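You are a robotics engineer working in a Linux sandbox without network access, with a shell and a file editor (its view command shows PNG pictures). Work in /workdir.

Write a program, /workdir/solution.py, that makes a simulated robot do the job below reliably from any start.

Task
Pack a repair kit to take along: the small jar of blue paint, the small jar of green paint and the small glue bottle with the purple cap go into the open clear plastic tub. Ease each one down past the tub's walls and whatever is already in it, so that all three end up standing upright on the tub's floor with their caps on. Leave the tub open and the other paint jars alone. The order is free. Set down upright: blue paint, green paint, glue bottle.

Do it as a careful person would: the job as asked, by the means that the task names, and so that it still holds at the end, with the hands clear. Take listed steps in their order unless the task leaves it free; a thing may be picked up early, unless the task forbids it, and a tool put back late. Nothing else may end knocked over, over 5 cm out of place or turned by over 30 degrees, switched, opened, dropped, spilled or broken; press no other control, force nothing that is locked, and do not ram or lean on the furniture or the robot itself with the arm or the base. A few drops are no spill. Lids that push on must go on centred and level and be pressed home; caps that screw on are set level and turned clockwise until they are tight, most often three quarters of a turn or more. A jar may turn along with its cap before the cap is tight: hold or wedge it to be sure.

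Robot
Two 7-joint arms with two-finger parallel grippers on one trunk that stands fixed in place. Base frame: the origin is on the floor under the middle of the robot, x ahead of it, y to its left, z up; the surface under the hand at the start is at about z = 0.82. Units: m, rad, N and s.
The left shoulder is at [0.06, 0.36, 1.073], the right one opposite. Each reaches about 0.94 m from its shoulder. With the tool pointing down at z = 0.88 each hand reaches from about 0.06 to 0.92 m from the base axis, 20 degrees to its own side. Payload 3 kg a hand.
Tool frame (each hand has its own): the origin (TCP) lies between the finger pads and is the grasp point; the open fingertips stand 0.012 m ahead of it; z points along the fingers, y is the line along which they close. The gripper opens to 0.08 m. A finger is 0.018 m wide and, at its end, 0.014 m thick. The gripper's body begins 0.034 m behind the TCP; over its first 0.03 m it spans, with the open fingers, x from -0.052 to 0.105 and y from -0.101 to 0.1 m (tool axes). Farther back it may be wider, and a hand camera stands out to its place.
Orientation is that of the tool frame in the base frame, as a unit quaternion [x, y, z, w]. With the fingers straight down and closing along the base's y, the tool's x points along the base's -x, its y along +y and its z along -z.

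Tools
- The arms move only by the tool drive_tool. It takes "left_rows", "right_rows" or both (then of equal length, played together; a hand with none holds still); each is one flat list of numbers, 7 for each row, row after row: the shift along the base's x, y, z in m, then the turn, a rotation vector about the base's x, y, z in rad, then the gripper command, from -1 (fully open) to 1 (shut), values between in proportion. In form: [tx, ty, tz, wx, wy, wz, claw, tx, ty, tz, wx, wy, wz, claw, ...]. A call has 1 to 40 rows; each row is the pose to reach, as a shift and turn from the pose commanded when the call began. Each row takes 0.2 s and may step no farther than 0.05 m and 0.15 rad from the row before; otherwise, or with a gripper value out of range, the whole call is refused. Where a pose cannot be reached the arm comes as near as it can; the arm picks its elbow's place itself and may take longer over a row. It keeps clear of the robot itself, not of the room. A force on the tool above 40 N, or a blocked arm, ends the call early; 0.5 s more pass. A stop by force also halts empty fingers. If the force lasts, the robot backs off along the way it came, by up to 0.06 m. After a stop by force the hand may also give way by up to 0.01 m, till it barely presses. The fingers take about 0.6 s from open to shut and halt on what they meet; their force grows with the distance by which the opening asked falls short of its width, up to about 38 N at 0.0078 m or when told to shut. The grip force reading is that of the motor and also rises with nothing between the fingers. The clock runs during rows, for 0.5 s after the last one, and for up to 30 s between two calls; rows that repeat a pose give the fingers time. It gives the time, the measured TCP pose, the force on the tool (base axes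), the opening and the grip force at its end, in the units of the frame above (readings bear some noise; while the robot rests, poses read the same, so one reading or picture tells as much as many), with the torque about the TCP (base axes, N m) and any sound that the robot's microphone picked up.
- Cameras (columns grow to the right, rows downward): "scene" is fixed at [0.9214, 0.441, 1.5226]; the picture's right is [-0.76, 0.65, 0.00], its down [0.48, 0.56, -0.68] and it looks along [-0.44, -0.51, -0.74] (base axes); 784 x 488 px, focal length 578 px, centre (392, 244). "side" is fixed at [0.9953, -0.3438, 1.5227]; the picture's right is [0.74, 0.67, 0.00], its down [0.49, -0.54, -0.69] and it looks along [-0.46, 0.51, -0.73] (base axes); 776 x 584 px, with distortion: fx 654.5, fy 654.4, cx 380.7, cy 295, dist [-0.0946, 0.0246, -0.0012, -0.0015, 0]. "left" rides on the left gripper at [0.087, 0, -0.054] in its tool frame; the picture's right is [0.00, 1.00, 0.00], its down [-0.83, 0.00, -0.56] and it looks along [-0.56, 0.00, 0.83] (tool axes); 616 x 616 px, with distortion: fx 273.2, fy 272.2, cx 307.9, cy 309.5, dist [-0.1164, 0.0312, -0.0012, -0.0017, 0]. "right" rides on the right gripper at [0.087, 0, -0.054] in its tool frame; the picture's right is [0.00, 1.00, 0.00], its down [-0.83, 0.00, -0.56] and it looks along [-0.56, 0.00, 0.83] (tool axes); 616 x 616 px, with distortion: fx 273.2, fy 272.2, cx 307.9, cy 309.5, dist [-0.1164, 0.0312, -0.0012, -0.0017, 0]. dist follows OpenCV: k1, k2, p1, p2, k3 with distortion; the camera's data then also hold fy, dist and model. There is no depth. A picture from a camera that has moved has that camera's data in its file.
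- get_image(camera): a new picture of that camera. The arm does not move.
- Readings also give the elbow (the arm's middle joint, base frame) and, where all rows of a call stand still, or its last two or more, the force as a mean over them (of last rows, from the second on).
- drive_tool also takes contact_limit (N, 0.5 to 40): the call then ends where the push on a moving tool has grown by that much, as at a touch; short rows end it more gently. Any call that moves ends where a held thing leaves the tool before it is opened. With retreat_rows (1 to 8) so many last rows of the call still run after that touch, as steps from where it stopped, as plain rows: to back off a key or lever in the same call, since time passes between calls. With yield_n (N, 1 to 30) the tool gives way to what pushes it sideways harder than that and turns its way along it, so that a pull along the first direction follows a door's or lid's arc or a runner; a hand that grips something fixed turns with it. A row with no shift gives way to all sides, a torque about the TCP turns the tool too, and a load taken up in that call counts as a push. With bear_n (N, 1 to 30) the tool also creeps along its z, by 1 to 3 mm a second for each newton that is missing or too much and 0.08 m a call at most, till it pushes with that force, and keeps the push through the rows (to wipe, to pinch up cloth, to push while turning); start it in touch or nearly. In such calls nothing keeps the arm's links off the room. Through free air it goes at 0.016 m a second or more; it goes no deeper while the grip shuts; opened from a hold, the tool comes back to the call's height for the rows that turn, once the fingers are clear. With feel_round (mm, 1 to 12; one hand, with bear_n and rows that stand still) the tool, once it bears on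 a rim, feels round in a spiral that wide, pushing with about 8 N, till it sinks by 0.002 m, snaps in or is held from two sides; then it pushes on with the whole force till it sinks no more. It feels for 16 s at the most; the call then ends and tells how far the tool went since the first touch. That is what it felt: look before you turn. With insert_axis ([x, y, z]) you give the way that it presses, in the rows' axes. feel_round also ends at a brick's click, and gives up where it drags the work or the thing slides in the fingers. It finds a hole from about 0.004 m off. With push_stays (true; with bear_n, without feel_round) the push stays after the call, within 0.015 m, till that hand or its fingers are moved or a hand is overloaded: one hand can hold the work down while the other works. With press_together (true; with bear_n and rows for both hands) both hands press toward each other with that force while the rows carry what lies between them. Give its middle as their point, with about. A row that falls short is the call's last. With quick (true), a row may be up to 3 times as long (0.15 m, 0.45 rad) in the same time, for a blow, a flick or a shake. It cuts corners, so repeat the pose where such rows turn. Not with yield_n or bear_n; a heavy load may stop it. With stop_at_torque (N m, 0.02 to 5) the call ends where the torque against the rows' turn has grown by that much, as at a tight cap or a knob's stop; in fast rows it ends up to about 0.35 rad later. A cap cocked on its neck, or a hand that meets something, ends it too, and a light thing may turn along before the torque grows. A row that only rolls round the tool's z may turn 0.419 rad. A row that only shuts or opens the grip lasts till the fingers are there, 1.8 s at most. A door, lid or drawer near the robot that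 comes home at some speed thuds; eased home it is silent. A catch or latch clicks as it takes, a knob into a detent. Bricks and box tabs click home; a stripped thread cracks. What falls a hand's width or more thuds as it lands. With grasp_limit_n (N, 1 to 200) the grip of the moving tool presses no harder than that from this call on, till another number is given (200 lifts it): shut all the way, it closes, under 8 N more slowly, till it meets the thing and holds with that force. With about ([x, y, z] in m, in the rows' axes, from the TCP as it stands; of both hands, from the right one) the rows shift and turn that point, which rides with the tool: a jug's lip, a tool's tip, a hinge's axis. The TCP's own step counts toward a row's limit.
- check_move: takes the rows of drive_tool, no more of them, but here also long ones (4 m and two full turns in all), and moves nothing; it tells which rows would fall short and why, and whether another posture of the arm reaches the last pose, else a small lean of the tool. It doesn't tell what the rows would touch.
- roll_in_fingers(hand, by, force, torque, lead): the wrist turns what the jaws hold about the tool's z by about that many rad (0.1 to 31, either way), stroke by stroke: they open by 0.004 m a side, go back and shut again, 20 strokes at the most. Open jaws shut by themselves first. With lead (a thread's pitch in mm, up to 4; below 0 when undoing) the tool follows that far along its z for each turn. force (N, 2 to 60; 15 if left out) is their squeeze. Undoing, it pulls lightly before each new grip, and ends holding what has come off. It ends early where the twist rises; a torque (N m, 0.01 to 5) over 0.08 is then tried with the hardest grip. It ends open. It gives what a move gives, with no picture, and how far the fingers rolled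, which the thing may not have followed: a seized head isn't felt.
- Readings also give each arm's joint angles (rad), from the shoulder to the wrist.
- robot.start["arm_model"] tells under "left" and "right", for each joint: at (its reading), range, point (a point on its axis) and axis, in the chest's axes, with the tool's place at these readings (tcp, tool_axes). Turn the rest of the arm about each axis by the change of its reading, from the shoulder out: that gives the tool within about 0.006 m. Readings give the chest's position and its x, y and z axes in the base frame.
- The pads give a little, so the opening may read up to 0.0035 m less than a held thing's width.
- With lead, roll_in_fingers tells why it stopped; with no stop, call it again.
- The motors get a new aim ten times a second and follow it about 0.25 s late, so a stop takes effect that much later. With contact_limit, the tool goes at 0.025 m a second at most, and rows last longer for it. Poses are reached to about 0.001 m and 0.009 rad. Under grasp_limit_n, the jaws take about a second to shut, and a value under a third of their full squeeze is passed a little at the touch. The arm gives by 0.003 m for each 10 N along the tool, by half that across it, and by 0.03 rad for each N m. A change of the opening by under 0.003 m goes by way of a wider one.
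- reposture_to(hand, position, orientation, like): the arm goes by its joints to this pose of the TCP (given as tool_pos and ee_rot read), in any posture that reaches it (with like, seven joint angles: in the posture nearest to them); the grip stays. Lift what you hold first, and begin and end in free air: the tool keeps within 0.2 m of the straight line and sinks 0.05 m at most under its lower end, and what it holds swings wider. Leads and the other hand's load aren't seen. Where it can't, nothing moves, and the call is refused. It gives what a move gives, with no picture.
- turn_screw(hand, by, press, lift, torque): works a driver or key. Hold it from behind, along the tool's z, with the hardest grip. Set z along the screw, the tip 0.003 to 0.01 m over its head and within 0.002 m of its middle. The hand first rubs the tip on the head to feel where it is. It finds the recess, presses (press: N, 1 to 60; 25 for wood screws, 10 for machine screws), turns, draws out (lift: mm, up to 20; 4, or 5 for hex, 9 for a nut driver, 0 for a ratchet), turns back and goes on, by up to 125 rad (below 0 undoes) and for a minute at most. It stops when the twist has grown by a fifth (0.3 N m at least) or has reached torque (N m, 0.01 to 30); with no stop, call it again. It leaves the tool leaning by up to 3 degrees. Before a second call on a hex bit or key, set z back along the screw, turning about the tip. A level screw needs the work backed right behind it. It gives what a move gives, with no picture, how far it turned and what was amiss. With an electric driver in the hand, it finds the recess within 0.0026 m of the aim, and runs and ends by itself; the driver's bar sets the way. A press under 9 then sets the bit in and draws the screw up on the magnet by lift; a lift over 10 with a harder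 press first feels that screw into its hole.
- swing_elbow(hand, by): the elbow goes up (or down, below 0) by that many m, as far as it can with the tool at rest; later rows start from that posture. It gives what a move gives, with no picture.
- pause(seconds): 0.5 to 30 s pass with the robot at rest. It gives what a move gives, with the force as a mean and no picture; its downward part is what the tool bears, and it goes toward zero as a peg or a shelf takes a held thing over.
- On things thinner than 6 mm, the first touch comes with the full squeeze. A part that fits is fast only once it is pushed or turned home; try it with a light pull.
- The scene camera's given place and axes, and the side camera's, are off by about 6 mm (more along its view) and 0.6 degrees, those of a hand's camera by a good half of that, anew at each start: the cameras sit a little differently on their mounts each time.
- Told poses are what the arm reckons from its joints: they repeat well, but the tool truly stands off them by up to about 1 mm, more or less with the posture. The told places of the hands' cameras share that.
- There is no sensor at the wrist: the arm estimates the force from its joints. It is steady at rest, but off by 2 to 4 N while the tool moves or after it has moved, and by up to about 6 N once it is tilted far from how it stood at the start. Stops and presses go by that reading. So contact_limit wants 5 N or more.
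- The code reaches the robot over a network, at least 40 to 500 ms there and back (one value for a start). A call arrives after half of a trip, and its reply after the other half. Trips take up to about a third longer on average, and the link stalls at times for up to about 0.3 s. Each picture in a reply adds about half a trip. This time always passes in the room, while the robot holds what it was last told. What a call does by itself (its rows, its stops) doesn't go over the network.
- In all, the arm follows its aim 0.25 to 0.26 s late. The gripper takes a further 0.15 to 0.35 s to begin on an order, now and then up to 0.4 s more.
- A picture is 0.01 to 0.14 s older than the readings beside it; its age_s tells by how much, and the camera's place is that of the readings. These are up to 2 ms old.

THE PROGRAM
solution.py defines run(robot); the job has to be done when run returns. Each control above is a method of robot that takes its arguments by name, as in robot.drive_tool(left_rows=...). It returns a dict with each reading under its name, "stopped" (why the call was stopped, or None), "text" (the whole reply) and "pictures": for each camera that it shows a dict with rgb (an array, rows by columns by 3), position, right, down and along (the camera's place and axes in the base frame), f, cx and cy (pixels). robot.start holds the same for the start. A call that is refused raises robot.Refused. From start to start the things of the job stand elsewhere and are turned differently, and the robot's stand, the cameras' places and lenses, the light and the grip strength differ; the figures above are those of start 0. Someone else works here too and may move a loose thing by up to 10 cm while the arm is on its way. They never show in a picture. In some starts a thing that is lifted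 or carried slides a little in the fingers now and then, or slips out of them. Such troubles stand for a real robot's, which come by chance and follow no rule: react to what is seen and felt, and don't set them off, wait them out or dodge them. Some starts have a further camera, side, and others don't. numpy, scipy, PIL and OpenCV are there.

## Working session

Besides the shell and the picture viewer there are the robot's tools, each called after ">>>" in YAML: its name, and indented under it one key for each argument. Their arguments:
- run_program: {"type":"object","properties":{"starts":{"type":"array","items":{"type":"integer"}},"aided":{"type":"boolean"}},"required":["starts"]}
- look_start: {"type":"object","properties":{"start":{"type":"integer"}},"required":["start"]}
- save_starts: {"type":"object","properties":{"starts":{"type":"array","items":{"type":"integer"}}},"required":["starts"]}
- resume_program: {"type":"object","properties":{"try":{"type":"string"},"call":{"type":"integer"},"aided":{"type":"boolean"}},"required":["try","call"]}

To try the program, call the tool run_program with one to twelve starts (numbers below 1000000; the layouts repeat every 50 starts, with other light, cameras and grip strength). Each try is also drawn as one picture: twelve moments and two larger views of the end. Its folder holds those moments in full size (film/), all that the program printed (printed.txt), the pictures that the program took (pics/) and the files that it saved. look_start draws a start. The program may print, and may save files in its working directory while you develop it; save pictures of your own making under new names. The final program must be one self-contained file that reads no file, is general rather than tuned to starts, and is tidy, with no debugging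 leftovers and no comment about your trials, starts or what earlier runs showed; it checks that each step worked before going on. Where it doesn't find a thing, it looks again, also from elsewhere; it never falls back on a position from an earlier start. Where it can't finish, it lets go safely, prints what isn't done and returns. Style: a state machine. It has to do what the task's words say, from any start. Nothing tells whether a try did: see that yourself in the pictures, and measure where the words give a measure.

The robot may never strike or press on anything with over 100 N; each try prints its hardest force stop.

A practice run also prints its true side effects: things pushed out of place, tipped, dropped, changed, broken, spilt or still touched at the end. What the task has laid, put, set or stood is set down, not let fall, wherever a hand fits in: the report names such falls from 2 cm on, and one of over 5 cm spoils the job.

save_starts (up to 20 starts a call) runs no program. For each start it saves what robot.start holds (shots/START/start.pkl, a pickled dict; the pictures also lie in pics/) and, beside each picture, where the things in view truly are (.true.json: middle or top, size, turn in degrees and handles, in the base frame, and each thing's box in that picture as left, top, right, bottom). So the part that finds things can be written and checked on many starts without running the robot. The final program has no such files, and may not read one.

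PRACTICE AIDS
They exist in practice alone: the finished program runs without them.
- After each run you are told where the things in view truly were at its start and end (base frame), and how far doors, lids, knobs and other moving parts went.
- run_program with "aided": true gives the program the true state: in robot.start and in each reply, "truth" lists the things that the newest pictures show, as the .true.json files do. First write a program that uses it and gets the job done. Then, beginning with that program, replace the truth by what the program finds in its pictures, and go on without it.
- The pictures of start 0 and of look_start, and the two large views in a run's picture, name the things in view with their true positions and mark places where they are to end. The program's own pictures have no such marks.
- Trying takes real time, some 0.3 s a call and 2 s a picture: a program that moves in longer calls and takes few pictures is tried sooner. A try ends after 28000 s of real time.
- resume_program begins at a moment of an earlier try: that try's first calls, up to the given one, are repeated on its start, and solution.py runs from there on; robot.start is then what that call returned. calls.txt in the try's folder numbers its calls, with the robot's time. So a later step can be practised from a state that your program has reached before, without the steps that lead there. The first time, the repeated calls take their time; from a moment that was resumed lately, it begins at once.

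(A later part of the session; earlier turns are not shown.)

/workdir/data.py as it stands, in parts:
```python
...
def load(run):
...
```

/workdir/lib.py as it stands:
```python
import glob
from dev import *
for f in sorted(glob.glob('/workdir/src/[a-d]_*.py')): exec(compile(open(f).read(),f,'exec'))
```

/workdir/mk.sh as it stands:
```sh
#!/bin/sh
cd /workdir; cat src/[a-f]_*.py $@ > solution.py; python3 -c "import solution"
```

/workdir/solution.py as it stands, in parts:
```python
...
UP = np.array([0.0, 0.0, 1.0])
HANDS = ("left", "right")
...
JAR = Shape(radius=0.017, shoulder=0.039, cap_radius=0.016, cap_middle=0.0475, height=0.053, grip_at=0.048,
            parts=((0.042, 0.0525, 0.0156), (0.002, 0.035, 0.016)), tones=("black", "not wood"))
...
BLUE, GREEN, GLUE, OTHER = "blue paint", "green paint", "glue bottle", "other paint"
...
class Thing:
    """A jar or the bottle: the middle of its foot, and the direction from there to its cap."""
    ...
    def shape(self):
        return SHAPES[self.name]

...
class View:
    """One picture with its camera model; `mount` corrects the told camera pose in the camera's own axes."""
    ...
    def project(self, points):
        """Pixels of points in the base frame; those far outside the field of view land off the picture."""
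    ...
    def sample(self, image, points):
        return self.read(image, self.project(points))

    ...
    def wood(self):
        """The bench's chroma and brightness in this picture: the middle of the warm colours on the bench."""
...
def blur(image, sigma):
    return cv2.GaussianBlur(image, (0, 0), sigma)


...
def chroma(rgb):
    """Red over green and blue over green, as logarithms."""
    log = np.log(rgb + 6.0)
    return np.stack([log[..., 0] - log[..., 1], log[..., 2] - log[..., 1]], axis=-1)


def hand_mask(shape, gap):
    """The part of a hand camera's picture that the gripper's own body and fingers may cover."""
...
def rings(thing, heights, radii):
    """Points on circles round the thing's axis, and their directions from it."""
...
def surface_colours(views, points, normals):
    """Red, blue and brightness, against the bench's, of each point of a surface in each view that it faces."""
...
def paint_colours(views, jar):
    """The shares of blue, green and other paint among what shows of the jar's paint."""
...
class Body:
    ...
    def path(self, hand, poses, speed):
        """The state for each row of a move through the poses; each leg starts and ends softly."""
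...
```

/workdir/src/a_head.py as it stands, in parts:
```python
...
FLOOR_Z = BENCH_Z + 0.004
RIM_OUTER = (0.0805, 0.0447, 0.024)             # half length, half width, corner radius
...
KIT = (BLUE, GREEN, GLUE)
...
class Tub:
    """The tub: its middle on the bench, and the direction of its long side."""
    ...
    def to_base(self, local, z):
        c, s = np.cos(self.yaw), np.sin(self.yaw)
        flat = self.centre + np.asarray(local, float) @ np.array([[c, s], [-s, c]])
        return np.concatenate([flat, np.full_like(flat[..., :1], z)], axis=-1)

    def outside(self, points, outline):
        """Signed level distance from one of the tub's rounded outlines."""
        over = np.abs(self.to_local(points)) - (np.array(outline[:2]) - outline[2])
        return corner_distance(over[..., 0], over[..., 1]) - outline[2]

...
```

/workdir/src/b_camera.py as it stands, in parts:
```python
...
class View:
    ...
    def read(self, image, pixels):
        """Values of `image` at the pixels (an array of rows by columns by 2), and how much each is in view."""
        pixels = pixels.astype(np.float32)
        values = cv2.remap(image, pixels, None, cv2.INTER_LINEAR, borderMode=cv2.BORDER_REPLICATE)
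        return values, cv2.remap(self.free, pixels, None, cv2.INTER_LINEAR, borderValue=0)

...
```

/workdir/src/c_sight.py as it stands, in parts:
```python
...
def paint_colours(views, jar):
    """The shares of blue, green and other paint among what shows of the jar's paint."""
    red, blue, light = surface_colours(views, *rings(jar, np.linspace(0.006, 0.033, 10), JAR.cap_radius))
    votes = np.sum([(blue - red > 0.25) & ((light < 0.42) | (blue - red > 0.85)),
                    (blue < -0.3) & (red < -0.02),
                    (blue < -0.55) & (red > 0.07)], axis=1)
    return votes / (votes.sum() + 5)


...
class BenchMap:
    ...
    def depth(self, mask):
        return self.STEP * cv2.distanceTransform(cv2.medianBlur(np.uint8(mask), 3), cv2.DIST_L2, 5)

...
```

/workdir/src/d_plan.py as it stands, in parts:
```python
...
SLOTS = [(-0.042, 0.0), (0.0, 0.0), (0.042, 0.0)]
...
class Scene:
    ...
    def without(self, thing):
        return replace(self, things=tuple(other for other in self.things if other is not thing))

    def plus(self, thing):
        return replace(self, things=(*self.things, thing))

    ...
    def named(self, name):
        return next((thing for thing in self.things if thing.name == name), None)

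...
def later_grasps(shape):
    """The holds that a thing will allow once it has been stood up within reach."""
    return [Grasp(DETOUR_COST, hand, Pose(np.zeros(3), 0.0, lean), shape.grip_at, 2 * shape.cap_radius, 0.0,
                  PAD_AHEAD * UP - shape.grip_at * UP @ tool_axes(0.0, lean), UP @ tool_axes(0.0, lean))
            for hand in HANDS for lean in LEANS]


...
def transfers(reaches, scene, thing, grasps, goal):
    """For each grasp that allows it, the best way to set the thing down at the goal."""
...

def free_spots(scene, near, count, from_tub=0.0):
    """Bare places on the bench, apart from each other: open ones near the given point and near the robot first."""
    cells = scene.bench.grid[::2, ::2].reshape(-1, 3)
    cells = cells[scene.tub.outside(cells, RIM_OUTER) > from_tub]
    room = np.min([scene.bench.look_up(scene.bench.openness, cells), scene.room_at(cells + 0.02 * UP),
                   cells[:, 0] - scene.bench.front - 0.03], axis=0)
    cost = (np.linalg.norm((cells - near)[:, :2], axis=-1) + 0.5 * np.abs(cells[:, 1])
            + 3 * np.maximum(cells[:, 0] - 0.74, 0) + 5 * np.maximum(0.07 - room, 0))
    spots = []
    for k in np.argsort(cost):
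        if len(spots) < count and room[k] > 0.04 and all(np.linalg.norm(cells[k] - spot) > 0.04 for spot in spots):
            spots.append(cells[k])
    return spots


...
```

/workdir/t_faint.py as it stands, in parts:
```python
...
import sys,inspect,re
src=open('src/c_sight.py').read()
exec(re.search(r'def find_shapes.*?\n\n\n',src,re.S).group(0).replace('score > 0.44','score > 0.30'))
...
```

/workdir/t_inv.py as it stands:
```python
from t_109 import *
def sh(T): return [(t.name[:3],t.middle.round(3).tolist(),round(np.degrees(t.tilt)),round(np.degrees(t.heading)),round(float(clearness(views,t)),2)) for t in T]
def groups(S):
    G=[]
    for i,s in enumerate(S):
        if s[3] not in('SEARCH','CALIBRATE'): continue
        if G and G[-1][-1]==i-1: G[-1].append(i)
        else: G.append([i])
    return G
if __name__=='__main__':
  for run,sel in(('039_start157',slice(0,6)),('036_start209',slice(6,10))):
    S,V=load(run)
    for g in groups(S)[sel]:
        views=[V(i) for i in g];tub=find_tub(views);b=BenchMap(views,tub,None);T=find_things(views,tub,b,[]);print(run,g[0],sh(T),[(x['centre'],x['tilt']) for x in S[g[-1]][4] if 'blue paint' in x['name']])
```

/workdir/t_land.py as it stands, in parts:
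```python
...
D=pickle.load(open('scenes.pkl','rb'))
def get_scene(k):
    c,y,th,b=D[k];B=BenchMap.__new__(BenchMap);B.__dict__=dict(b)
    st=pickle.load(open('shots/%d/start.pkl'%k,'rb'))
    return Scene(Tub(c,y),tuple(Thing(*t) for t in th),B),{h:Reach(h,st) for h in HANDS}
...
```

View /workdir/runs/044_start36/film.png

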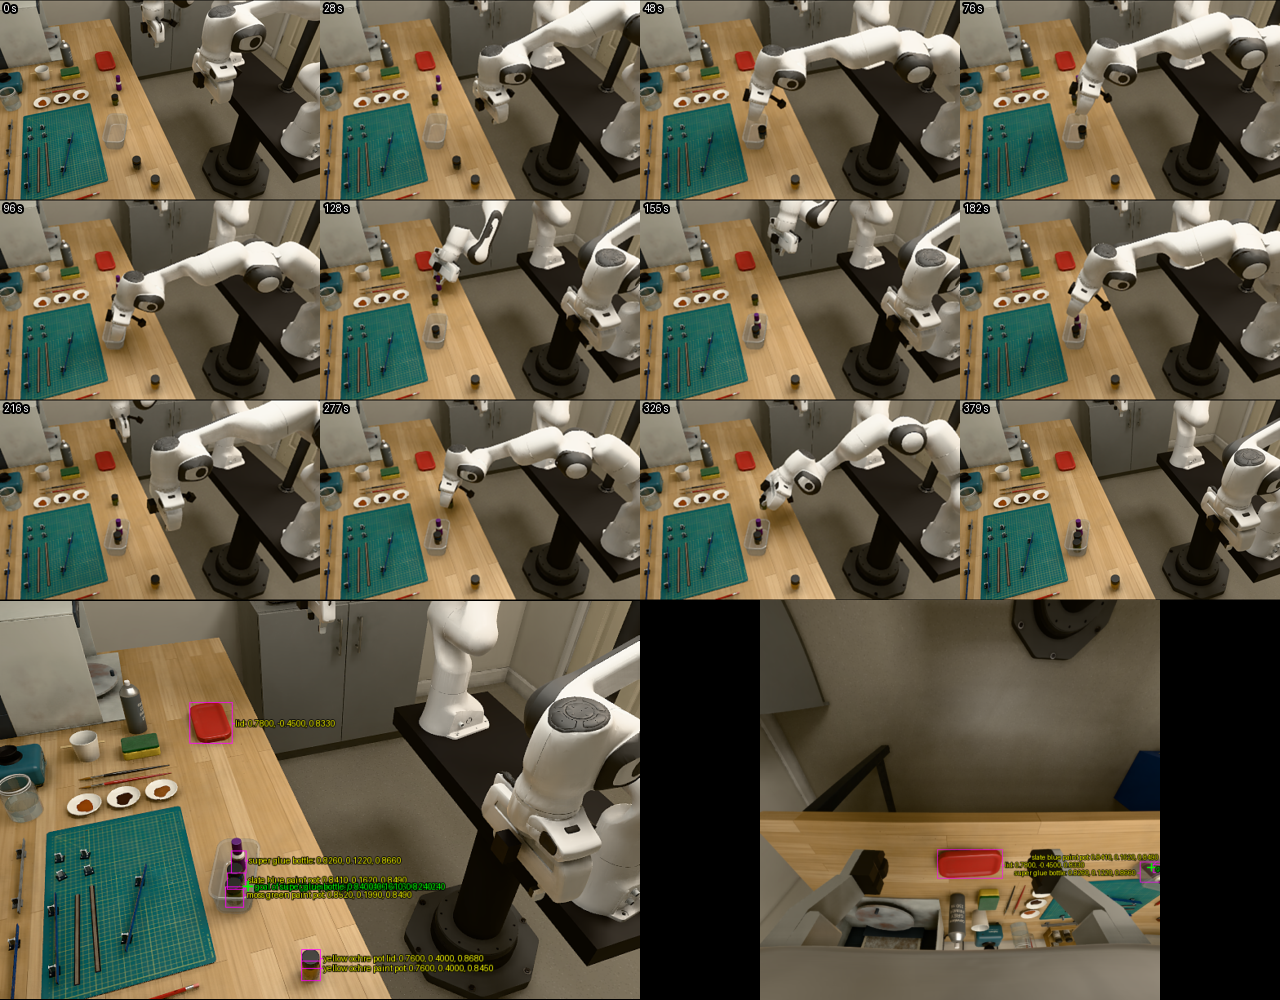

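View /workdir/runs/044_start35/film.png

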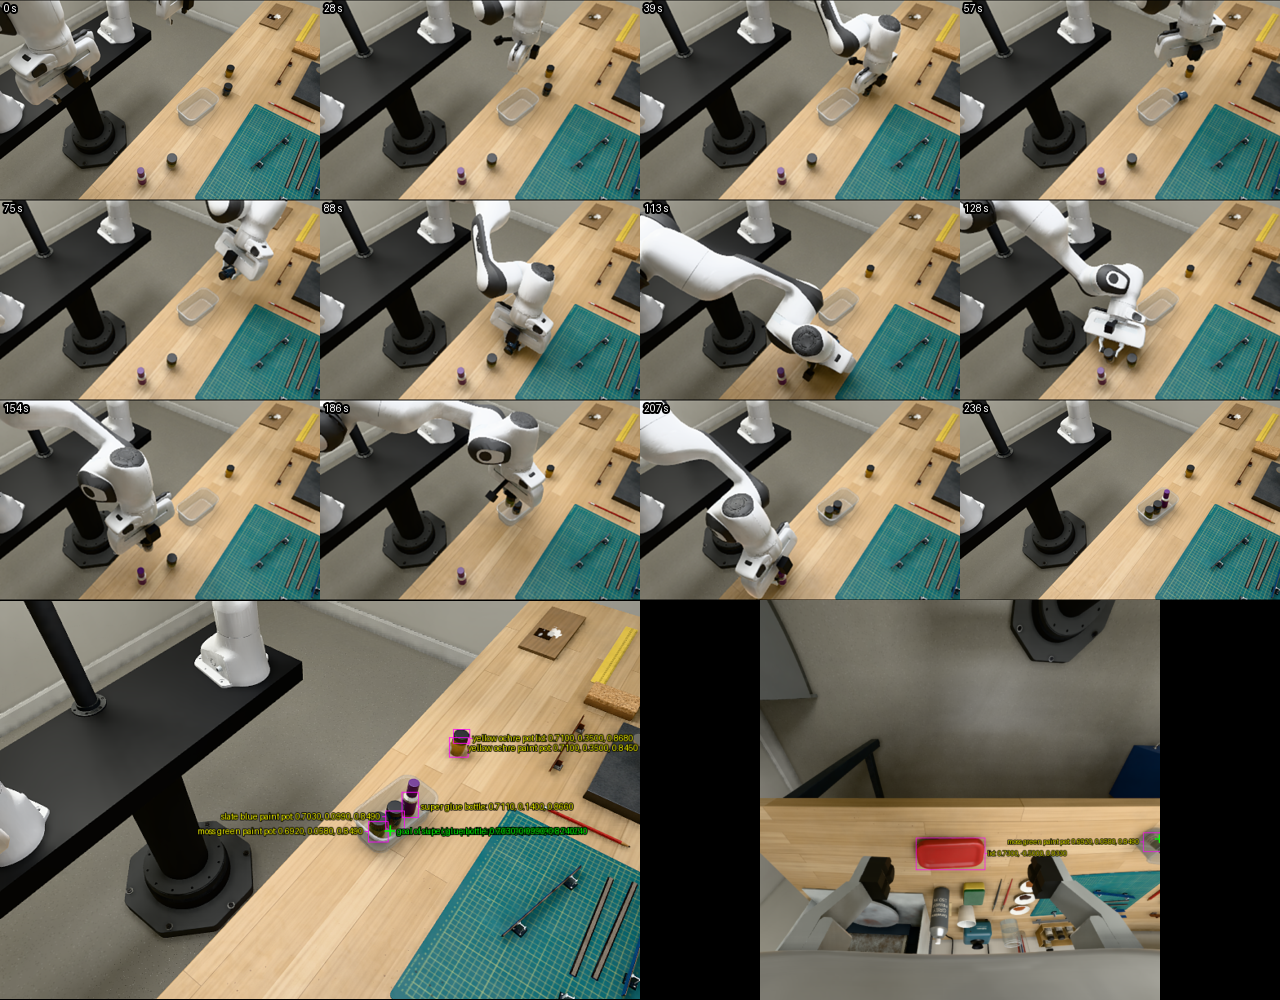

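```bash
cd /workdir && ./mk.sh harness.py && echo built
```

```text
built
```

>>> run_program:
  starts: [36,86,136,186]
  aided: true

```text
start 36: the program ran to its end; ended at 409 s after 188 calls; force stops 0; side effects: none; picture: runs/045_start36/film.png
truly, at the start (base frame, m): slate blue paint pot middle [0.8, 0.3, 0.845], turned -90.0 degrees; carry box top [0.84, 0.123, 0.824], turned -111.0 degrees; moss green paint pot middle [0.8, -0.08, 0.845], turned -90.0 degrees; super glue bottle middle [0.76, -0.18, 0.862], turned -90.0 degrees; super glue cap middle [0.76, -0.18, 0.892], turned -90.0 degrees; moss green pot lid middle [0.8, -0.08, 0.868], turned -90.0 degrees; yellow ochre pot lid middle [0.76, 0.4, 0.868], turned -90.0 degrees; slate blue pot lid middle [0.8, 0.3, 0.868], turned -90.0 degrees; yellow ochre paint pot middle [0.76, 0.4, 0.845], turned -90.0 degrees; storage tub middle [0.84, 0.123, 0.85], turned -111.0 degrees
truly, at the end (base frame, m): slate blue paint pot middle [0.84, 0.161, 0.849], turned 104.0 degrees; carry box top [0.84, 0.161, 0.824], turned -110.0 degrees; moss green paint pot middle [0.854, 0.199, 0.849], turned -19.0 degrees; super glue bottle middle [0.826, 0.121, 0.866], turned -78.0 degrees; yellow ochre pot lid middle [0.76, 0.4, 0.868], turned -90.0 degrees; yellow ochre paint pot middle [0.76, 0.4, 0.845], turned -90.0 degrees; lid middle [0.78, -0.45, 0.833], turned -90.0 degrees
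truly, parts that move: primer spray button slides from 0 (shut) to 3 (open) mm: -0 at the start, -0 to -0 on the way, -0 at the end; height gauge head slides from 0 (shut) to 95 (open) mm: 60 at the start, 60 to 60 on the way, 60 at the end
The blue paint has slipped out of the fingers.
The blue paint has slipped out of the fingers.
All three stand in the tub.

start 86: the program ran to its end; ended at 243 s after 129 calls; force stops 0; side effects: none; picture: runs/045_start86/film.png
truly, at the start (base frame, m): slate blue paint pot middle [0.8, 0.3, 0.845], turned -90.0 degrees; carry box top [0.84, 0.123, 0.824], turned -111.0 degrees; moss green paint pot middle [0.8, -0.08, 0.845], turned -90.0 degrees; super glue bottle middle [0.76, -0.18, 0.862], turned -90.0 degrees; super glue cap middle [0.76, -0.18, 0.892], turned -90.0 degrees; yellow ochre pot lid middle [0.76, 0.4, 0.868], turned -90.0 degrees; slate blue pot lid middle [0.8, 0.3, 0.868], turned -90.0 degrees; yellow ochre paint pot middle [0.76, 0.4, 0.845], turned -90.0 degrees; moss green pot lid middle [0.8, -0.08, 0.868], turned -90.0 degrees; storage tub middle [0.84, 0.123, 0.85], turned -111.0 degrees; lid middle [0.78, -0.45, 0.833], turned -90.0 degrees; pigment dish middle [0.95, -0.19, 0.826], turned -90.0 degrees
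truly, at the end (base frame, m): slate blue paint pot middle [0.839, 0.124, 0.849], turned -110.0 degrees; carry box top [0.84, 0.123, 0.824], turned -111.0 degrees; moss green paint pot middle [0.83, 0.089, 0.849], turned 105.0 degrees; super glue bottle middle [0.854, 0.161, 0.866], turned -31.0 degrees; yellow ochre pot lid middle [0.76, 0.4, 0.868], turned -90.0 degrees; yellow ochre paint pot middle [0.76, 0.4, 0.845], turned -90.0 degrees; lid middle [0.78, -0.45, 0.833], turned -90.0 degrees
truly, parts that move: primer spray button slides from 0 (shut) to 3 (open) mm: -0 at the start, -0 to -0 on the way, -0 at the end
The green paint has slipped out of the fingers.
All three stand in the tub.

start 136: the program ran to its end; ended at 302 s after 145 calls; force stops 0; side effects: none; picture: runs/045_start136/film.png
truly, at the start (base frame, m): slate blue paint pot middle [0.8, 0.3, 0.845], turned -90.0 degrees; carry box top [0.84, 0.123, 0.824], turned -111.0 degrees; moss green paint pot middle [0.8, -0.08, 0.845], turned -90.0 degrees; super glue bottle middle [0.76, -0.18, 0.862], turned -90.0 degrees; super glue cap middle [0.76, -0.18, 0.892], turned -90.0 degrees; moss green pot lid middle [0.8, -0.08, 0.868], turned -90.0 degrees; yellow ochre pot lid middle [0.76, 0.4, 0.868], turned -90.0 degrees; slate blue pot lid middle [0.8, 0.3, 0.868], turned -90.0 degrees; yellow ochre paint pot middle [0.76, 0.4, 0.845], turned -90.0 degrees
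truly, at the end (base frame, m): slate blue paint pot middle [0.838, 0.158, 0.849], turned -110.0 degrees; carry box top [0.839, 0.158, 0.824], turned -111.0 degrees; moss green paint pot middle [0.855, 0.198, 0.849], turned -10.0 degrees; super glue bottle middle [0.826, 0.12, 0.866], turned -79.0 degrees; yellow ochre pot lid middle [0.76, 0.4, 0.868], turned -90.0 degrees; yellow ochre paint pot middle [0.76, 0.4, 0.845], turned -90.0 degrees; lid middle [0.78, -0.45, 0.833], turned -90.0 degrees
truly, parts that move: primer spray button slides from 0 (shut) to 3 (open) mm: -0 at the start, -0 to -0 on the way, -0 at the end
All three stand in the tub.

start 186: the program ran to its end; ended at 256 s after 109 calls; force stops 0; side effects: none; picture: runs/045_start186/film.png
truly, at the start (base frame, m): slate blue paint pot middle [0.8, 0.3, 0.845], turned -90.0 degrees; carry box top [0.84, 0.123, 0.824], turned -111.0 degrees; moss green paint pot middle [0.8, -0.08, 0.845], turned -90.0 degrees; super glue bottle middle [0.76, -0.18, 0.862], turned -90.0 degrees; super glue cap middle [0.76, -0.18, 0.892], turned -90.0 degrees; moss green pot lid middle [0.8, -0.08, 0.868], turned -90.0 degrees; lid middle [0.78, -0.45, 0.833], turned -90.0 degrees; pigment dish middle [0.95, -0.19, 0.826], turned -90.0 degrees; primer spray button middle [0.98, -0.485, 0.972], slid to -0.0 (shut 0.0, open 0.003)
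truly, at the end (base frame, m): slate blue paint pot middle [0.838, 0.162, 0.849], turned -109.0 degrees; carry box top [0.839, 0.161, 0.824], turned -109.0 degrees; moss green paint pot middle [0.853, 0.2, 0.849], turned -9.0 degrees; super glue bottle middle [0.825, 0.121, 0.866], turned -78.0 degrees; yellow ochre pot lid middle [0.76, 0.4, 0.868], turned -90.0 degrees; yellow ochre paint pot middle [0.76, 0.4, 0.845], turned -90.0 degrees; lid middle [0.78, -0.45, 0.833], turned -90.0 degrees
truly, parts that move: primer spray button slides from 0 (shut) to 3 (open) mm: -0 at the start, -0 to -0 on the way, -0 at the end
All three stand in the tub.
```

```bash
cd /workdir && grep -vE "GRASP > CARRY|CARRY > AIM|AIM > LOWER|RELEASE > WITH|APPROACH > GRASP|stopped in row|LOWER > REL" runs/045_start136/log.txt | cut -c1-230; echo; grep -E "PLAN|check" runs/045_start86/log.txt | grep -v "INSPECT >" | cut -c1-200; cat t_nom.py | head -60
```

```text
15.2 CALIBRATE > LOOK_ROUND #10 cpu9.5 tub[0.837 0.123]70 oth[0.76  0.399] gre[ 0.797 -0.08 ] oth[0.799 0.299] glu[ 0.759 -0.18 ]
37.1 LOOK_ROUND > SEARCH #14 cpu5.5 tub[0.837 0.123]70 oth[0.76  0.399] gre[ 0.797 -0.08 ] oth[0.799 0.299] glu[ 0.759 -0.18 ]
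53.6 SEARCH > LOOK_ROUND #20 cpu1.6 tub[0.837 0.124]69 gre[ 0.797 -0.08 ] glu[ 0.758 -0.18 ] oth[0.799 0.299] oth[0.758 0.4  ]
67.1 LOOK_ROUND > SEARCH #24 cpu6.0 tub[0.837 0.124]69 gre[ 0.797 -0.08 ] glu[ 0.758 -0.18 ] oth[0.799 0.299] oth[0.758 0.4  ]
81.5 SEARCH > INSPECT #30 cpu1.9 tub[0.837 0.123]69 gre[ 0.798 -0.081] glu[ 0.759 -0.18 ] oth[0.76 0.4 ] blu[0.799 0.299]
89.1 INSPECT > PLAN #31 cpu0.2 tub[0.84  0.123]70 gre[ 0.798 -0.081] glu[ 0.759 -0.18 ] oth[0.76 0.4 ] blu[0.799 0.299]
89.1 PLAN > APPROACH #31 cpu0.9 blue paint left c101.0 h0.048 open0.052 pick[360.  18.] place[340.  18.] goal[0.84  0.123 0.824] tilt0
116.3 WITHDRAW > INSPECT #35 cpu0.1 
118.6 INSPECT > PLAN #36 cpu0.3 tub[0.84  0.124]69 gre[ 0.798 -0.081] glu[ 0.759 -0.18 ] oth[0.76 0.4 ] blu[0.839 0.124]
136.4 PLAN > APPROACH #36 cpu13.6 glue bottle right c104.2 h0.066 open0.040 pick[379.  33.] place[389.  33.] goal[0.825 0.085 0.824] tilt0
166.8 WITHDRAW > INSPECT #40 cpu0.1 
178.4 INSPECT > PLAN #41 cpu0.3 tub[0.84  0.124]69 gre[ 0.798 -0.081] oth[0.76 0.4 ] blu[0.838 0.124] glu[0.828 0.086]
178.4 PLAN > TAKE_TUB #41 cpu7.2 left c5.6 pick[0.815 0.173 0.877][69. 23.] n2 lift0.005 to[0.    0.035]
201.2 TAKE_TUB > MOVE_TUB #41 cpu0.0 gap 0.0081 tub [0.84, 0.123, 0.85] -110.0 0
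203.6 MOVE_TUB > SET_TUB_DOWN #41 cpu0.0 gap 0.0075 tub [0.838, 0.158, 0.852] -111.0 3
204.8 SET_TUB_DOWN > LEAVE_TUB #41 cpu0.0 
209.2 LEAVE_TUB > SEARCH #41 cpu0.0 gap 0.0201 tub [0.839, 0.157, 0.85] -111.0 0
215.7 SEARCH > INSPECT #45 cpu1.3 tub[0.837 0.158]69 gre[ 0.797 -0.081] blu[0.836 0.158] glu[0.825 0.119] oth[0.76  0.399]
222.7 INSPECT > PLAN #46 cpu0.2 tub[0.839 0.158]69 gre[ 0.797 -0.081] blu[0.838 0.157] glu[0.827 0.119] oth[0.76  0.399]
230.2 PLAN > APPROACH #46 cpu3.4 green paint right c5.5 h0.048 open0.052 pick[379.  10.] place[389.  10.] goal[ 0.74 -0.04  0.82] tilt0
258.0 WITHDRAW > PLAN #51 cpu0.3 
262.6 PLAN > APPROACH #51 cpu0.2 green paint left c4.5 h0.048 open0.052 pick[329.  10.] place[399.  10.] goal[0.854 0.197 0.824] tilt0
294.2 WITHDRAW > INSPECT #55 cpu0.1 
297.3 INSPECT > PLAN #56 cpu0.3 tub[0.839 0.159]68 blu[0.839 0.158] glu[0.827 0.12 ] oth[0.76  0.399] gre[0.856 0.199]
297.3 PLAN > FINISH #56 cpu0.0 
301.5 FINISH > END #56 cpu0.0 
301.5 END {'blue paint': ([0.838, 0.158, 0.849], 0), 'green paint': ([0.855, 0.198, 0.849], 0), 'glue bottle': ([0.826, 0.12, 0.866], 0), 'other paint': ([0.76, 0.4, 0.845], 0), 'tub': ([0.839, 0.158, 0.85], 0)}

29.0 PLAN > APPROACH #11 cpu1.1 blue paint left c101.0 h0.048 open0.052 pick[359.  18.] place[339.  18.] goal[0.84  0.124 0.824] tilt0
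69.6 PLAN > APPROACH #16 cpu8.5 green paint right c5.9 h0.048 open0.052 pick[380.  10.] place[410.  10.] goal[ 0.74 -0.08  0.82] tilt0
96.2 WITHDRAW > PLAN #21 cpu0.3 
101.2 PLAN > APPROACH #21 cpu1.0 green paint left c9.4 h0.048 open0.052 pick[330.  18.] place[300.  18.] goal[0.83  0.088 0.824] tilt0
127.5    check: left hand would fall short: row 11, 12, 13, 14 (row 11: the arm is stretched; short by 0.017 m and 0.681 rad; another posture of the arm reaches the last pose)
137.6    check: left hand would fall short: row 11, 12, 13 (row 11: the arm is stretched; short by 0.019 m and 0.663 rad; another posture of the arm reaches the last pose)
137.6 PLAN > APPROACH #27 cpu5.9 green paint left c50.7 h0.028999999999999998 open0.054 pick[279.  33.] place[219. -57.] goal[0.78 0.01 0.82] tilt0
171.3 WITHDRAW > PLAN #32 cpu0.3 
171.3    check: left hand would fall short: row 1, 2, 3 (row 1: the arm is stretched; short by 0.004 m and 0.89 rad; another posture of the arm reaches the last pose)
177.3 PLAN > APPROACH #32 cpu1.1 green paint left c10.0 h0.048 open0.052 pick[389.  18.] place[299.  18.] goal[0.831 0.088 0.824] tilt0
207.7 PLAN > APPROACH #37 cpu0.1 glue bottle left c4.4 h0.066 open0.040 pick[319.  33.] place[379.  33.] goal[0.855 0.162 0.824] tilt0
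238.6 PLAN > FINISH #42 cpu0.0 
from t_land import *
def trial(key):
    sc,reaches=get_scene(key);s=f'L{key} ';T=[]
    for step in range(6):
        todo=[t for t in map(sc.named,KIT) if not sc.tub.holds(t)]
        if not todo: break
        t0=time.process_time();t=next(next_transfers(reaches,sc,todo,[]),None);T.append(time.process_time()-t0)
        s+=f'[{t.thing.name[:3]} c{t.cost:.0f} {np.degrees(t.place.lean):.0f}]';sc=sc.without(t.thing).plus(t.goal)
    return step,max(T),s
if __name__=='__main__':
    with Pool(2) as p: R=p.map(trial,sorted(D))
    print([r[0] for r in R],max(r[1] for r in R));print(*[r[2] for r in R if '33]' in r[2] or '25]' in r[2]],sep='\n')
```

```bash
cd /workdir && cat data.py | head -30; cat t_land.py | head -40; cat > t_col136.py <<'EOF'
import pickle,sys
from solution import *
d='runs/045_start136/'
S=pickle.load(open(d+'shots.pkl','rb'));M=pickle.load(open(d+'mounts.pkl','rb'))
V=[View(s[1],M[s[0]][0],hand_mask(s[1]['rgb'].shape,s[2][s[0]+'_finger_gap'])) for s in S]
jars={'blue':(0.8,0.3),'ochre':(0.76,0.4),'green':(0.8,-0.08)}
np.set_printoptions(precision=2,suppress=True)
for a,b in((0,10),(14,20),(24,30)):
    for n,p in jars.items():
        j=Thing(OTHER,np.r_[p,0.82],UP);red,blue,light=surface_colours(V[a:b],*rings(j,np.linspace(0.006,0.033,10),JAR.cap_radius))
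        print(a,n,paint_colours(V[a:b],j),len(red),'b-r',np.percentile(blue-red,[25,50,75,90]),'light',np.percentile(light,[25,50,75]))
T=[]
for k in [0,1,2,3,4,14,15,16,24,25,26]:
    row=[]
    for n,p in jars.items():
        u,v=V[k].project(np.r_[p,0.845]).astype(int);im=np.pad(V[k].picture['rgb'],((40,40),(40,40),(0,0)))
        row.append(cv2.resize(im[v:v+80,u:u+80],(110,110)) if 0<=u<616 and 0<=v<616 else np.zeros((110,110,3),np.uint8))
    T.append(np.vstack(row[:2]))
cv2.imwrite('col136.png',np.hstack(T)[...,::-1])
print(V[0].wood)
EOF
python3 t_col136.py
```

```text
from lib import *
N={'slate blue paint pot':'blue paint','moss green paint pot':'green paint','super glue bottle':'glue bottle','yellow ochre paint pot':'other paint'}
RUNS=sorted(glob.glob('/workdir/runs/00[67]_start*'))
def load(run):
    S=pickle.load(open(run+'/shots.pkl','rb'))
    f=run+'/mounts.pkl'
    if not os.path.exists(f):
        M={h:calibrate_mount([View(s[1],None,hand_mask(s[1]['rgb'].shape,.08)) for s in S if s[0]==h and s[3]=='cal']) for h in HANDS}
        pickle.dump(M,open(f,'wb'))
    M=pickle.load(open(f,'rb'))
    out=[];W={}
    for s in S:
        for t in s[4]:
            if t['name'] in N: W[N[t['name']]]=t
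            if t['name']=='storage tub': W['tub']=t
        if s[0] not in HANDS: continue
        v=View(s[1],M[s[0]][0],hand_mask(s[1]['rgb'].shape,s[2][s[0]+'_finger_gap']))
        v.hand,v.tag,v.reading,v.truth,v.raw=s[0],s[3],s[2],dict(W),s[4]
        out.append(v)
    return out,M
def true_thing(v,k):
    t=v.truth[k]; return Thing(k,np.array(t['centre'][:2]+[t['foot_top_z'][0]]),UP)
def true_tub(v):
    t=v.truth['tub']; return Tub(np.array(t['centre'][:2]),np.radians(t['yaw']))
def overlay(v,things,tub=None,centre=None,half=40,size=400,tone=None):
    c=v.project(centre).astype(int); k=size/(2*half)
    src=v.rgb[:,:,::-1] if tone is None else np.dstack([v.tones[tone]*(110 if tone=='black' else 255)]*3)
    A=np.array([[k,0,-k*(c[0]-half)],[0,k,-k*(c[1]-half)]],float)
    im=cv2.warpAffine(np.ascontiguousarray(src),A,(size,size),flags=cv2.INTER_CUBIC).clip(0,255)
    if tone is None: im=255*(im/255)**.7
# usage: t_land.py seed mode n ; mode lift|carry|moved : how many landing places can be solved
from lib import *
import time,sys
from multiprocessing import Pool
D=pickle.load(open('scenes.pkl','rb'))
def get_scene(k):
    c,y,th,b=D[k];B=BenchMap.__new__(BenchMap);B.__dict__=dict(b)
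    st=pickle.load(open('shots/%d/start.pkl'%k,'rb'))
    return Scene(Tub(c,y),tuple(Thing(*t) for t in th),B),{h:Reach(h,st) for h in HANDS}
def trial(a):
    seed,mode=a; rng=np.random.default_rng(seed); key=sorted(D)[rng.integers(len(D))]; sc,reaches=get_scene(key)
    n=rng.integers(3); k=KIT[n]
    for j in range(n): sc=sc.without(sc.named(KIT[j])).plus(Thing(KIT[j],sc.tub.to_base(SLOTS[(1,2)[j]],FLOOR_Z),UP))
    old=sc.named(k); rest=sc.without(old)
    while True:
        p=old.foot+np.r_[rng.normal(0,.05,2),0]
        if mode=='carry': p[:2]=old.foot[:2]+(sc.tub.centre-old.foot[:2])*rng.uniform(.2,1)+rng.normal(0,.07,2)
        ax=direction(np.pi/2,rng.uniform(0,2*np.pi)); th=Thing(k,p+old.shape.radius*UP-old.shape.height/2*ax,ax)
        if mode=='moved':
            p=old.foot+np.r_[rng.uniform(-.1,.1,2),0]; th=Thing(k,p,UP)
            if np.linalg.norm(p-old.foot)>.1: continue
        pts=np.array([th.at(h) for h in np.linspace(0.005,th.shape.height-.005,4)]);pts[:,2]=.83
        if rest.room_at(pts).min()>th.shape.radius-.004 and not sc.tub.holds(th) and p[0]>sc.bench.front+.01: break
    sc=rest.plus(th); s=f'{seed} L{key} {k[:5]} {th.middle.round(2)} {np.degrees(th.heading):.0f} loc{sc.tub.to_local(th.middle).round(2)} rel{np.degrees(wrapped(th.heading-sc.tub.yaw)):.0f}: '; t0=time.time(); ok=False
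    for step in range(5):
        t=next(next_transfers(reaches,sc,[sc.named(k)],[]),None)
        if t is None:
            notub=replace(sc,tub=Tub(np.array([2.,2.]),0.)).without(sc.named(k))
            notub=replace(notub,things=tuple(x for x in notub.things if not sc.tub.holds(x)))
            alone=replace(notub,things=())
            s+=f'NONE grasps {len(grasp_options(reaches,sc.without(sc.named(k)),sc.named(k)))} notub {len(grasp_options(reaches,notub,sc.named(k)))} alone {len(grasp_options(reaches,alone,sc.named(k)))}';break
        s+=f"[{t.grasp.hand[0]} c{t.cost:.0f} h{t.grasp.height} {np.degrees(t.grasp.pose.lean):.0f}>{np.degrees(t.place.lean):.0f} t{np.degrees(t.goal.tilt):.0f} d{np.linalg.norm(t.goal.middle-t.thing.middle):.2f}]"
        sc=sc.without(t.thing).plus(t.goal)
        if sc.tub.holds(t.goal): ok=True;break
    return ok,step,s+f' {time.time()-t0:.0f}s'
if __name__=='__main__':
    with Pool(2) as p: R=p.map(trial,[(int(sys.argv[1])+i,sys.argv[2]) for i in range(int(sys.argv[3]))])
    for ok,n,s in R:
        if not ok: print(s)
    print(sys.argv[2],'solved',sum(r[0] for r in R),'of',len(R),'steps',np.bincount([r[1] for r in R if r[0]]))
0 blue [0.54 0.07 0.3 ] 696 b-r [-0.2  -0.02  0.07  0.15] light [0.31 0.54 0.78]
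0 ochre [0.   0.   0.98] 435 b-r [-1.7  -1.11 -0.05  0.09] light [0.81 0.86 0.92]
0 green [0.   0.99 0.  ] 885 b-r [-1.01 -0.6   0.14  0.23] light [0.5  0.6  0.94]
14 blue [0.63 0.02 0.22] 312 b-r [-0.31 -0.    0.15  0.22] light [0.31 0.48 0.81]
14 ochre [0.   0.   0.97] 329 b-r [-1.48 -0.78 -0.1   0.1 ] light [0.82 0.86 0.93]
14 green [0.   0.97 0.  ] 442 b-r [-0.96 -0.57  0.1   0.2 ] light [0.5  0.61 0.87]
24 blue [0.85 0.   0.  ] 284 b-r [-0.05  0.08  0.17  0.25] light [0.33 0.7  0.86]
24 ochre [0.   0.   0.95] 130 b-r [-1.63 -1.05 -0.11  0.14] light [0.79 0.83 0.87]
24 green [0.   0.97 0.01] 662 b-r [-1.03 -0.55  0.19  0.31] light [0.49 0.58 0.87]
(array([ 0.26, -0.41], dtype=float32), 139.4599609375)
```

View /workdir/col136.png

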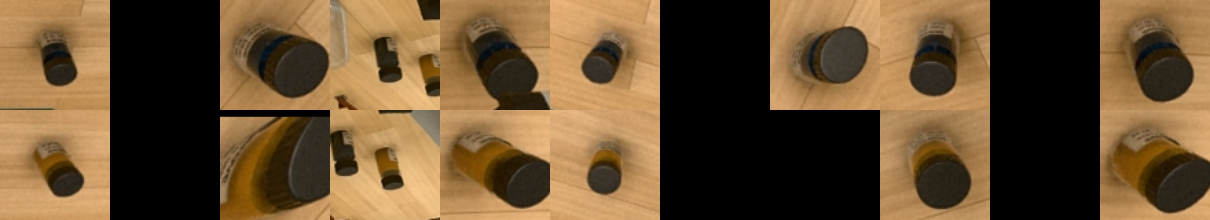

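```bash
cd /workdir && ls runs/*/shots.pkl | wc -l; du -sh runs | cut -f1; nproc; cat t_reg.py | head -40; cat t_reg2.py; cat > t_colA.py <<'EOF'
# gather colour samples of jars (true pose, jittered) for survey groups and single views
import glob,pickle,os,sys
from solution import *
from multiprocessing import Pool
N={'slate blue paint pot':BLUE,'moss green paint pot':GREEN,'yellow ochre paint pot':OTHER}
H=np.linspace(0.006,0.039,12)
def samples(views,jar):
    pts,nor=rings(jar,H,JAR.cap_radius);hh=np.broadcast_to(H[:,None],pts.shape[:2]);out=[]
    for v in views:
        rays=v.origin-pts;val,seen=v.sample(v.bl,pts)
        m=(seen>.99)&((rays*nor).sum(-1)>.35*np.linalg.norm(rays,axis=-1))
        out.append(np.c_[chroma(val[m])-v.wood[0],val[m].max(-1)/v.wood[1],hh[m]])
    return np.float32(np.concatenate(out))
def one(d):
    try: S=pickle.load(open(d+'/shots.pkl','rb'));M=pickle.load(open(d+'/mounts.pkl','rb'))
    except Exception: return []
    if not S or not any(s[4] for s in S): return []
    rng=np.random.default_rng(0);groups=[];R=[]
    for k,s in enumerate(S):
        if s[0] not in HANDS or s[3] not in('CALIBRATE','SEARCH','cal'): continue
        if groups and groups[-1][-1]==k-1 and (len(groups[-1])<4 or S[k-1][3]!='SEARCH' or (len(groups[-1])<6 and S[k][2]['clock']-S[k-1][2]['clock']<3)): groups[-1].append(k)
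        else: groups.append([k])
    for g in groups[:4]:
        V=[View(S[k][1],M[S[k][0]][0],hand_mask(S[k][1]['rgb'].shape,S[k][2][S[k][0]+'_finger_gap'])) for k in g]
        for v in V: v.bl=blur(v.rgb,.8)
        W={N[t['name']]:t for k in g for t in S[k][4] if t['name'] in N}
        for n,t in W.items():
            c=np.array(t['centre'])
            if t.get('tilt',0)<3: j=Thing(n,np.r_[c[:2],t['foot_top_z'][0]],UP)
            else: continue
            for _ in range(3): R.append((os.path.basename(d),g[0],n,j.foot[2]>.822,samples(V,replace(j,foot=j.foot+np.r_[rng.normal(0,.001,2),0]))))
    return R
if __name__=='__main__':
    with Pool(2) as p: R=sum(p.map(one,sorted(os.path.dirname(f) for f in glob.glob('runs/*/shots.pkl')),1),[])
    pickle.dump(R,open('colA.pkl','wb'));print(len(R),len({r[0] for r in R}))
EOF
time python3 t_colA.py
```

```text
152
15G
2
# regression of find_things on saved surveys: t_reg.py out
from t_inv import *
import sys,time,collections
from multiprocessing import Pool
N={'slate blue':BLUE,'moss green':GREEN,'super glue':GLUE,'yellow och':OTHER}
def one(f):
    run=f.split('/')[1];S,V=load(run);out=[];seen=set()
    for g in groups(S):
        if len(g)>10: g=g[:10]
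        T={t['name']:t for i in g for t in S[i][4] if t['name'][:10] in N};truth={}
        for n,t in T.items():
            if n.endswith(('paint pot','bottle')) and t['centre'][2]>.8:
                c=[x for m,x in T.items() if m[:10]==n[:10] and m!=n];p=np.array(t['centre'])
                a=UP if t['tilt']<5 else np.array(c[0]['centre'])-p if c else None
                truth[N[n[:10]]]=(p,None if a is None else a/np.linalg.norm(a))
        key=tuple(np.round(np.concatenate([v[0] for v in truth.values()]),2))+(len(g),)
        if key in seen: continue
        seen.add(key);views=[V(i) for i in g];tub=find_tub(views)
        if tub is None: continue
        t0=time.process_time();F=find_things(views,tub,BenchMap(views,tub,None),[]);dt=time.process_time()-t0
        for k,(p,a) in truth.items():
            f=[t for t in F if t.name==k and (k!=OTHER or np.linalg.norm(t.middle-p)<.03)]
            r='miss' if not f else 'ok' if np.linalg.norm(f[0].middle-p)<.009 and (a is None or a@f[0].axis>.95) else 'bad'
            out.append((run,g[0],k,r,'in' if tub.outside(p,RIM_OUTER)<0 else 'out','up' if a is UP else 'odd',dt,f and (f[0].middle.round(3),round(np.degrees(f[0].tilt)),round(float(clearness(views,f[0])),2)),p))
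        for t in F:
            if all(np.linalg.norm(t.middle-p)>.03 for p,a in truth.values()): out.append((run,g[0],t.name,'ghost','','',dt,(t.middle.round(3),round(np.degrees(t.tilt))),None))
    return out
if __name__=='__main__':
    with Pool(2) as p: O=sum(p.map(one,sorted(glob.glob('runs/03[4-9]_start*/shots.pkl')),1),[])
    pickle.dump(O,open(sys.argv[1],'wb'));print(np.mean([o[6] for o in O]).round(2),sorted(collections.Counter((o[4],o[5],o[3]) for o in O).items()))
import pickle,sys
for o in pickle.load(open(sys.argv[1],'rb')):
    if o[3] in('bad','ghost') or (o[3]=='miss' and o[4]=='out'): print('  ',o[0],o[1],o[2][:5],o[3],o[4],o[7],o[8])
3033 148
real	0m14.547s
user	0m18.625s
sys	0m8.716s
```

```bash
cd /workdir && cat > t_colB.py <<'EOF'
import pickle,numpy as np,collections
R=pickle.load(open('colA.pkl','rb'));np.set_printoptions(precision=2,suppress=True,linewidth=170)
names=['blue paint','green paint','other paint']
def old(s):
    red,blue,light,h=s[s[:,3]<.0335].T
    v=np.sum([(blue-red>.25)&((light<.42)|(blue-red>.85)),(blue<-.3)&(red<-.02),(blue<-.55)&(red>.07)],axis=1);return v/(v.sum()+5)
def mk(top,t,dark,oth,k=5,ob=-.55,ol=0):
    def f(s):
        red,blue,light,h=s[s[:,3]<top].T
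        v=np.sum([(blue-red>t)&((light<dark)|(blue-red>.85)),(blue<-.3)&(red<-.02),(blue<ob)&(red>oth)&(light>ol)],axis=1);return v/(v.sum()+k)
    return f
def ev(f,tag):
    out=[]
    for inside in(False,True):
        for i,n in enumerate(names):
            sh=np.array([f(r[4]) for r in R if r[2]==n and r[3]==inside and len(r[4])>40])
            if not len(sh): continue
            m=2*sh[:,i]-sh.sum(1);wrong=sum(((2*sh[:,j]-sh.sum(1))>.25).sum() for j in(0,1) if j!=i)
            out.append(f"{n[:2]}{'I' if inside else ''} n{len(m)} miss{(m<=.25).sum()} wr{wrong} p1={np.percentile(m,1):.2f}")
    print(tag,' | '.join(out))
if __name__=='__main__':
    ev(old,'old')
    for a in [(.04,.25,.42,.07),(.04,.15,.42,.07),(.0335,.1,.42,.07),(.04,.1,.42,.07),(.04,0.,.42,.07),(.04,.1,.42,.07,5,-.7),(.04,.1,.42,.07,5,-.55,.55)]: ev(mk(*a),str(a))
    for n in names:
        s=np.concatenate([r[4] for r in R if r[2]==n and not r[3]])
        print(n,'by height: blue vote',np.array([np.mean(((s[:,1]-s[:,0]>.25)&(s[:,2]<.42))[np.abs(s[:,3]-h)<1e-4]) for h in np.linspace(.006,.039,12)]),'ochre',np.array([np.mean(((s[:,1]<-.55)&(s[:,0]>.07))[np.abs(s[:,3]-h)<1e-4]) for h in np.linspace(.006,.039,12)]))
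EOF
python3 t_colB.py
```

```text
old bl n516 miss11 wr0 p1=0.17 | gr n780 miss0 wr0 p1=0.90 | ot n1116 miss0 wr0 p1=0.89 | blI n411 miss23 wr6 p1=-0.30 | grI n195 miss42 wr3 p1=-0.41
(0.04, 0.25, 0.42, 0.07) bl n516 miss3 wr0 p1=0.45 | gr n780 miss0 wr0 p1=0.90 | ot n1116 miss0 wr0 p1=0.91 | blI n411 miss9 wr0 p1=-0.11 | grI n195 miss29 wr0 p1=-0.32
(0.04, 0.15, 0.42, 0.07) bl n516 miss3 wr0 p1=0.51 | gr n780 miss0 wr0 p1=0.89 | ot n1116 miss0 wr0 p1=0.91 | blI n411 miss7 wr0 p1=-0.04 | grI n195 miss48 wr0 p1=-0.35
(0.0335, 0.1, 0.42, 0.07) bl n516 miss3 wr0 p1=0.35 | gr n780 miss0 wr0 p1=0.90 | ot n1116 miss0 wr0 p1=0.89 | blI n411 miss16 wr3 p1=-0.22 | grI n195 miss57 wr16 p1=-0.61
(0.04, 0.1, 0.42, 0.07) bl n516 miss3 wr0 p1=0.53 | gr n780 miss0 wr0 p1=0.89 | ot n1116 miss0 wr0 p1=0.91 | blI n411 miss7 wr0 p1=-0.04 | grI n195 miss49 wr3 p1=-0.52
(0.04, 0.0, 0.42, 0.07) bl n516 miss3 wr0 p1=0.58 | gr n780 miss0 wr0 p1=0.87 | ot n1116 miss0 wr0 p1=0.91 | blI n411 miss6 wr0 p1=-0.01 | grI n195 miss56 wr3 p1=-0.60
(0.04, 0.1, 0.42, 0.07, 5, -0.7) bl n516 miss3 wr0 p1=0.57 | gr n780 miss0 wr0 p1=0.90 | ot n1116 miss0 wr0 p1=0.91 | blI n411 miss6 wr0 p1=-0.04 | grI n195 miss46 wr3 p1=-0.52
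(0.04, 0.1, 0.42, 0.07, 5, -0.55, 0.55) bl n516 miss3 wr2 p1=0.59 | gr n780 miss0 wr0 p1=0.91 | ot n1116 miss0 wr0 p1=0.91 | blI n411 miss6 wr0 p1=-0.03 | grI n195 miss44 wr4 p1=-0.43
blue paint by height: blue vote [0.   0.   0.   0.   0.   0.04 0.28 0.48 0.62 0.74 0.81 0.8 ] ochre [0.03 0.01 0.   0.   0.   0.   0.   0.   0.   0.   0.   0.  ]
green paint by height: blue vote [0. 0. 0. 0. 0. 0. 0. 0. 0. 0. 0. 0.] ochre [0.   0.   0.   0.   0.   0.   0.   0.   0.   0.   0.   0.01]
other paint by height: blue vote [0. 0. 0. 0. 0. 0. 0. 0. 0. 0. 0. 0.] ochre [0.16 0.25 0.29 0.32 0.36 0.43 0.69 0.9  0.93 0.93 0.92 0.89]
```

```bash
cd /workdir && python3 - <<'EOF'
def sub(path, old, new):
    s = open(path).read()
    assert s.count(old) == 1, (path, old, s.count(old))
    open(path, "w").write(s.replace(old, new))
sub("src/c_sight.py","rings(jar, np.linspace(0.006, 0.033, 10), JAR.cap_radius)","rings(jar, np.linspace(0.006, JAR.shoulder, 12), JAR.cap_radius)")
sub("src/d_plan.py",'''def free_spots(''','''def packable(reaches, scene, todo):
    """Whether the arms reach far enough to set all these things down in the tub where it stands."""
    if not todo:
        return True
    rest, grasps = scene.without(todo[0]), later_grasps(todo[0].shape)
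    goals = [Thing(todo[0].name, scene.tub.to_base(slot, FLOOR_Z), UP) for slot in SLOTS]
    return any(transfers(reaches, rest, goal, grasps, goal) and packable(reaches, rest.plus(goal), todo[1:])
               for goal in goals)


def free_spots(''')
EOF
./mk.sh; cat lib.py | head -8; cat > t_far.py <<'EOF'
from t_land import *
def one(a):
    key,x,y,yaw=a;sc,reaches=get_scene(key);sc=replace(sc,tub=Tub(np.array([x,y]),np.radians(yaw)))
    sc.bench.flat|=sc.tub.outside(sc.bench.grid,RIM_OUTER)<.03;sc.bench.clear=sc.bench.depth(sc.bench.flat)
    return packable(reaches,sc,[sc.named(k) for k in KIT])
if __name__=='__main__':
    print({k:(D[k][0].round(2).tolist(),[t[1][:2].round(2).tolist() for t in D[k][2] if t[0]==BLUE][0]) for k in (1,15,19,29) if k in D})
    X=(.78,.8,.81,.82,.83,.84,.85,.86);W=range(0,180,15);t0=time.time()
    for key,y in((19,-.06),(1,0.),(1,.06),(15,.12),(15,.18)):
        with Pool(2) as p: R=np.reshape(p.map(one,[(key,x,y,w) for x in X for w in W]),(len(X),-1))
        print('y',y,' '.join(f'{x}:'+''.join('#.'[int(r)] for r in row) for x,row in zip(X,R)))
    print(time.time()-t0)
EOF
python3 t_far.py
```

```text
import glob
from dev import *
for f in sorted(glob.glob('/workdir/src/[a-d]_*.py')): exec(compile(open(f).read(),f,'exec'))
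{1: ([0.7, 0.1], [0.8, 0.25]), 15: ([0.72, 0.2], [0.8, 0.3]), 19: ([0.76, 0.06], [0.8, 0.2]), 29: ([0.8, -0.01], [0.8, 0.25])}
y -0.06 0.78:............ 0.8:............ 0.81:............ 0.82:............ 0.83:.......#.... 0.84:......##.... 0.85:......##.... 0.86:###...###...
y 0.0 0.78:............ 0.8:............ 0.81:............ 0.82:......#..... 0.83:......#..... 0.84:#.....#..... 0.85:##...###...# 0.86:####.###.###
y 0.06 0.78:............ 0.8:............ 0.81:............ 0.82:............ 0.83:.....#...... 0.84:.....##..... 0.85:.....##..... 0.86:#...###...##
y 0.12 0.78:............ 0.8:............ 0.81:............ 0.82:............ 0.83:............ 0.84:.....#...... 0.85:....###..... 0.86:....###.....
y 0.18 0.78:............ 0.8:............ 0.81:............ 0.82:............ 0.83:............ 0.84:............ 0.85:............ 0.86:.....##.....
52.93307447433472
```

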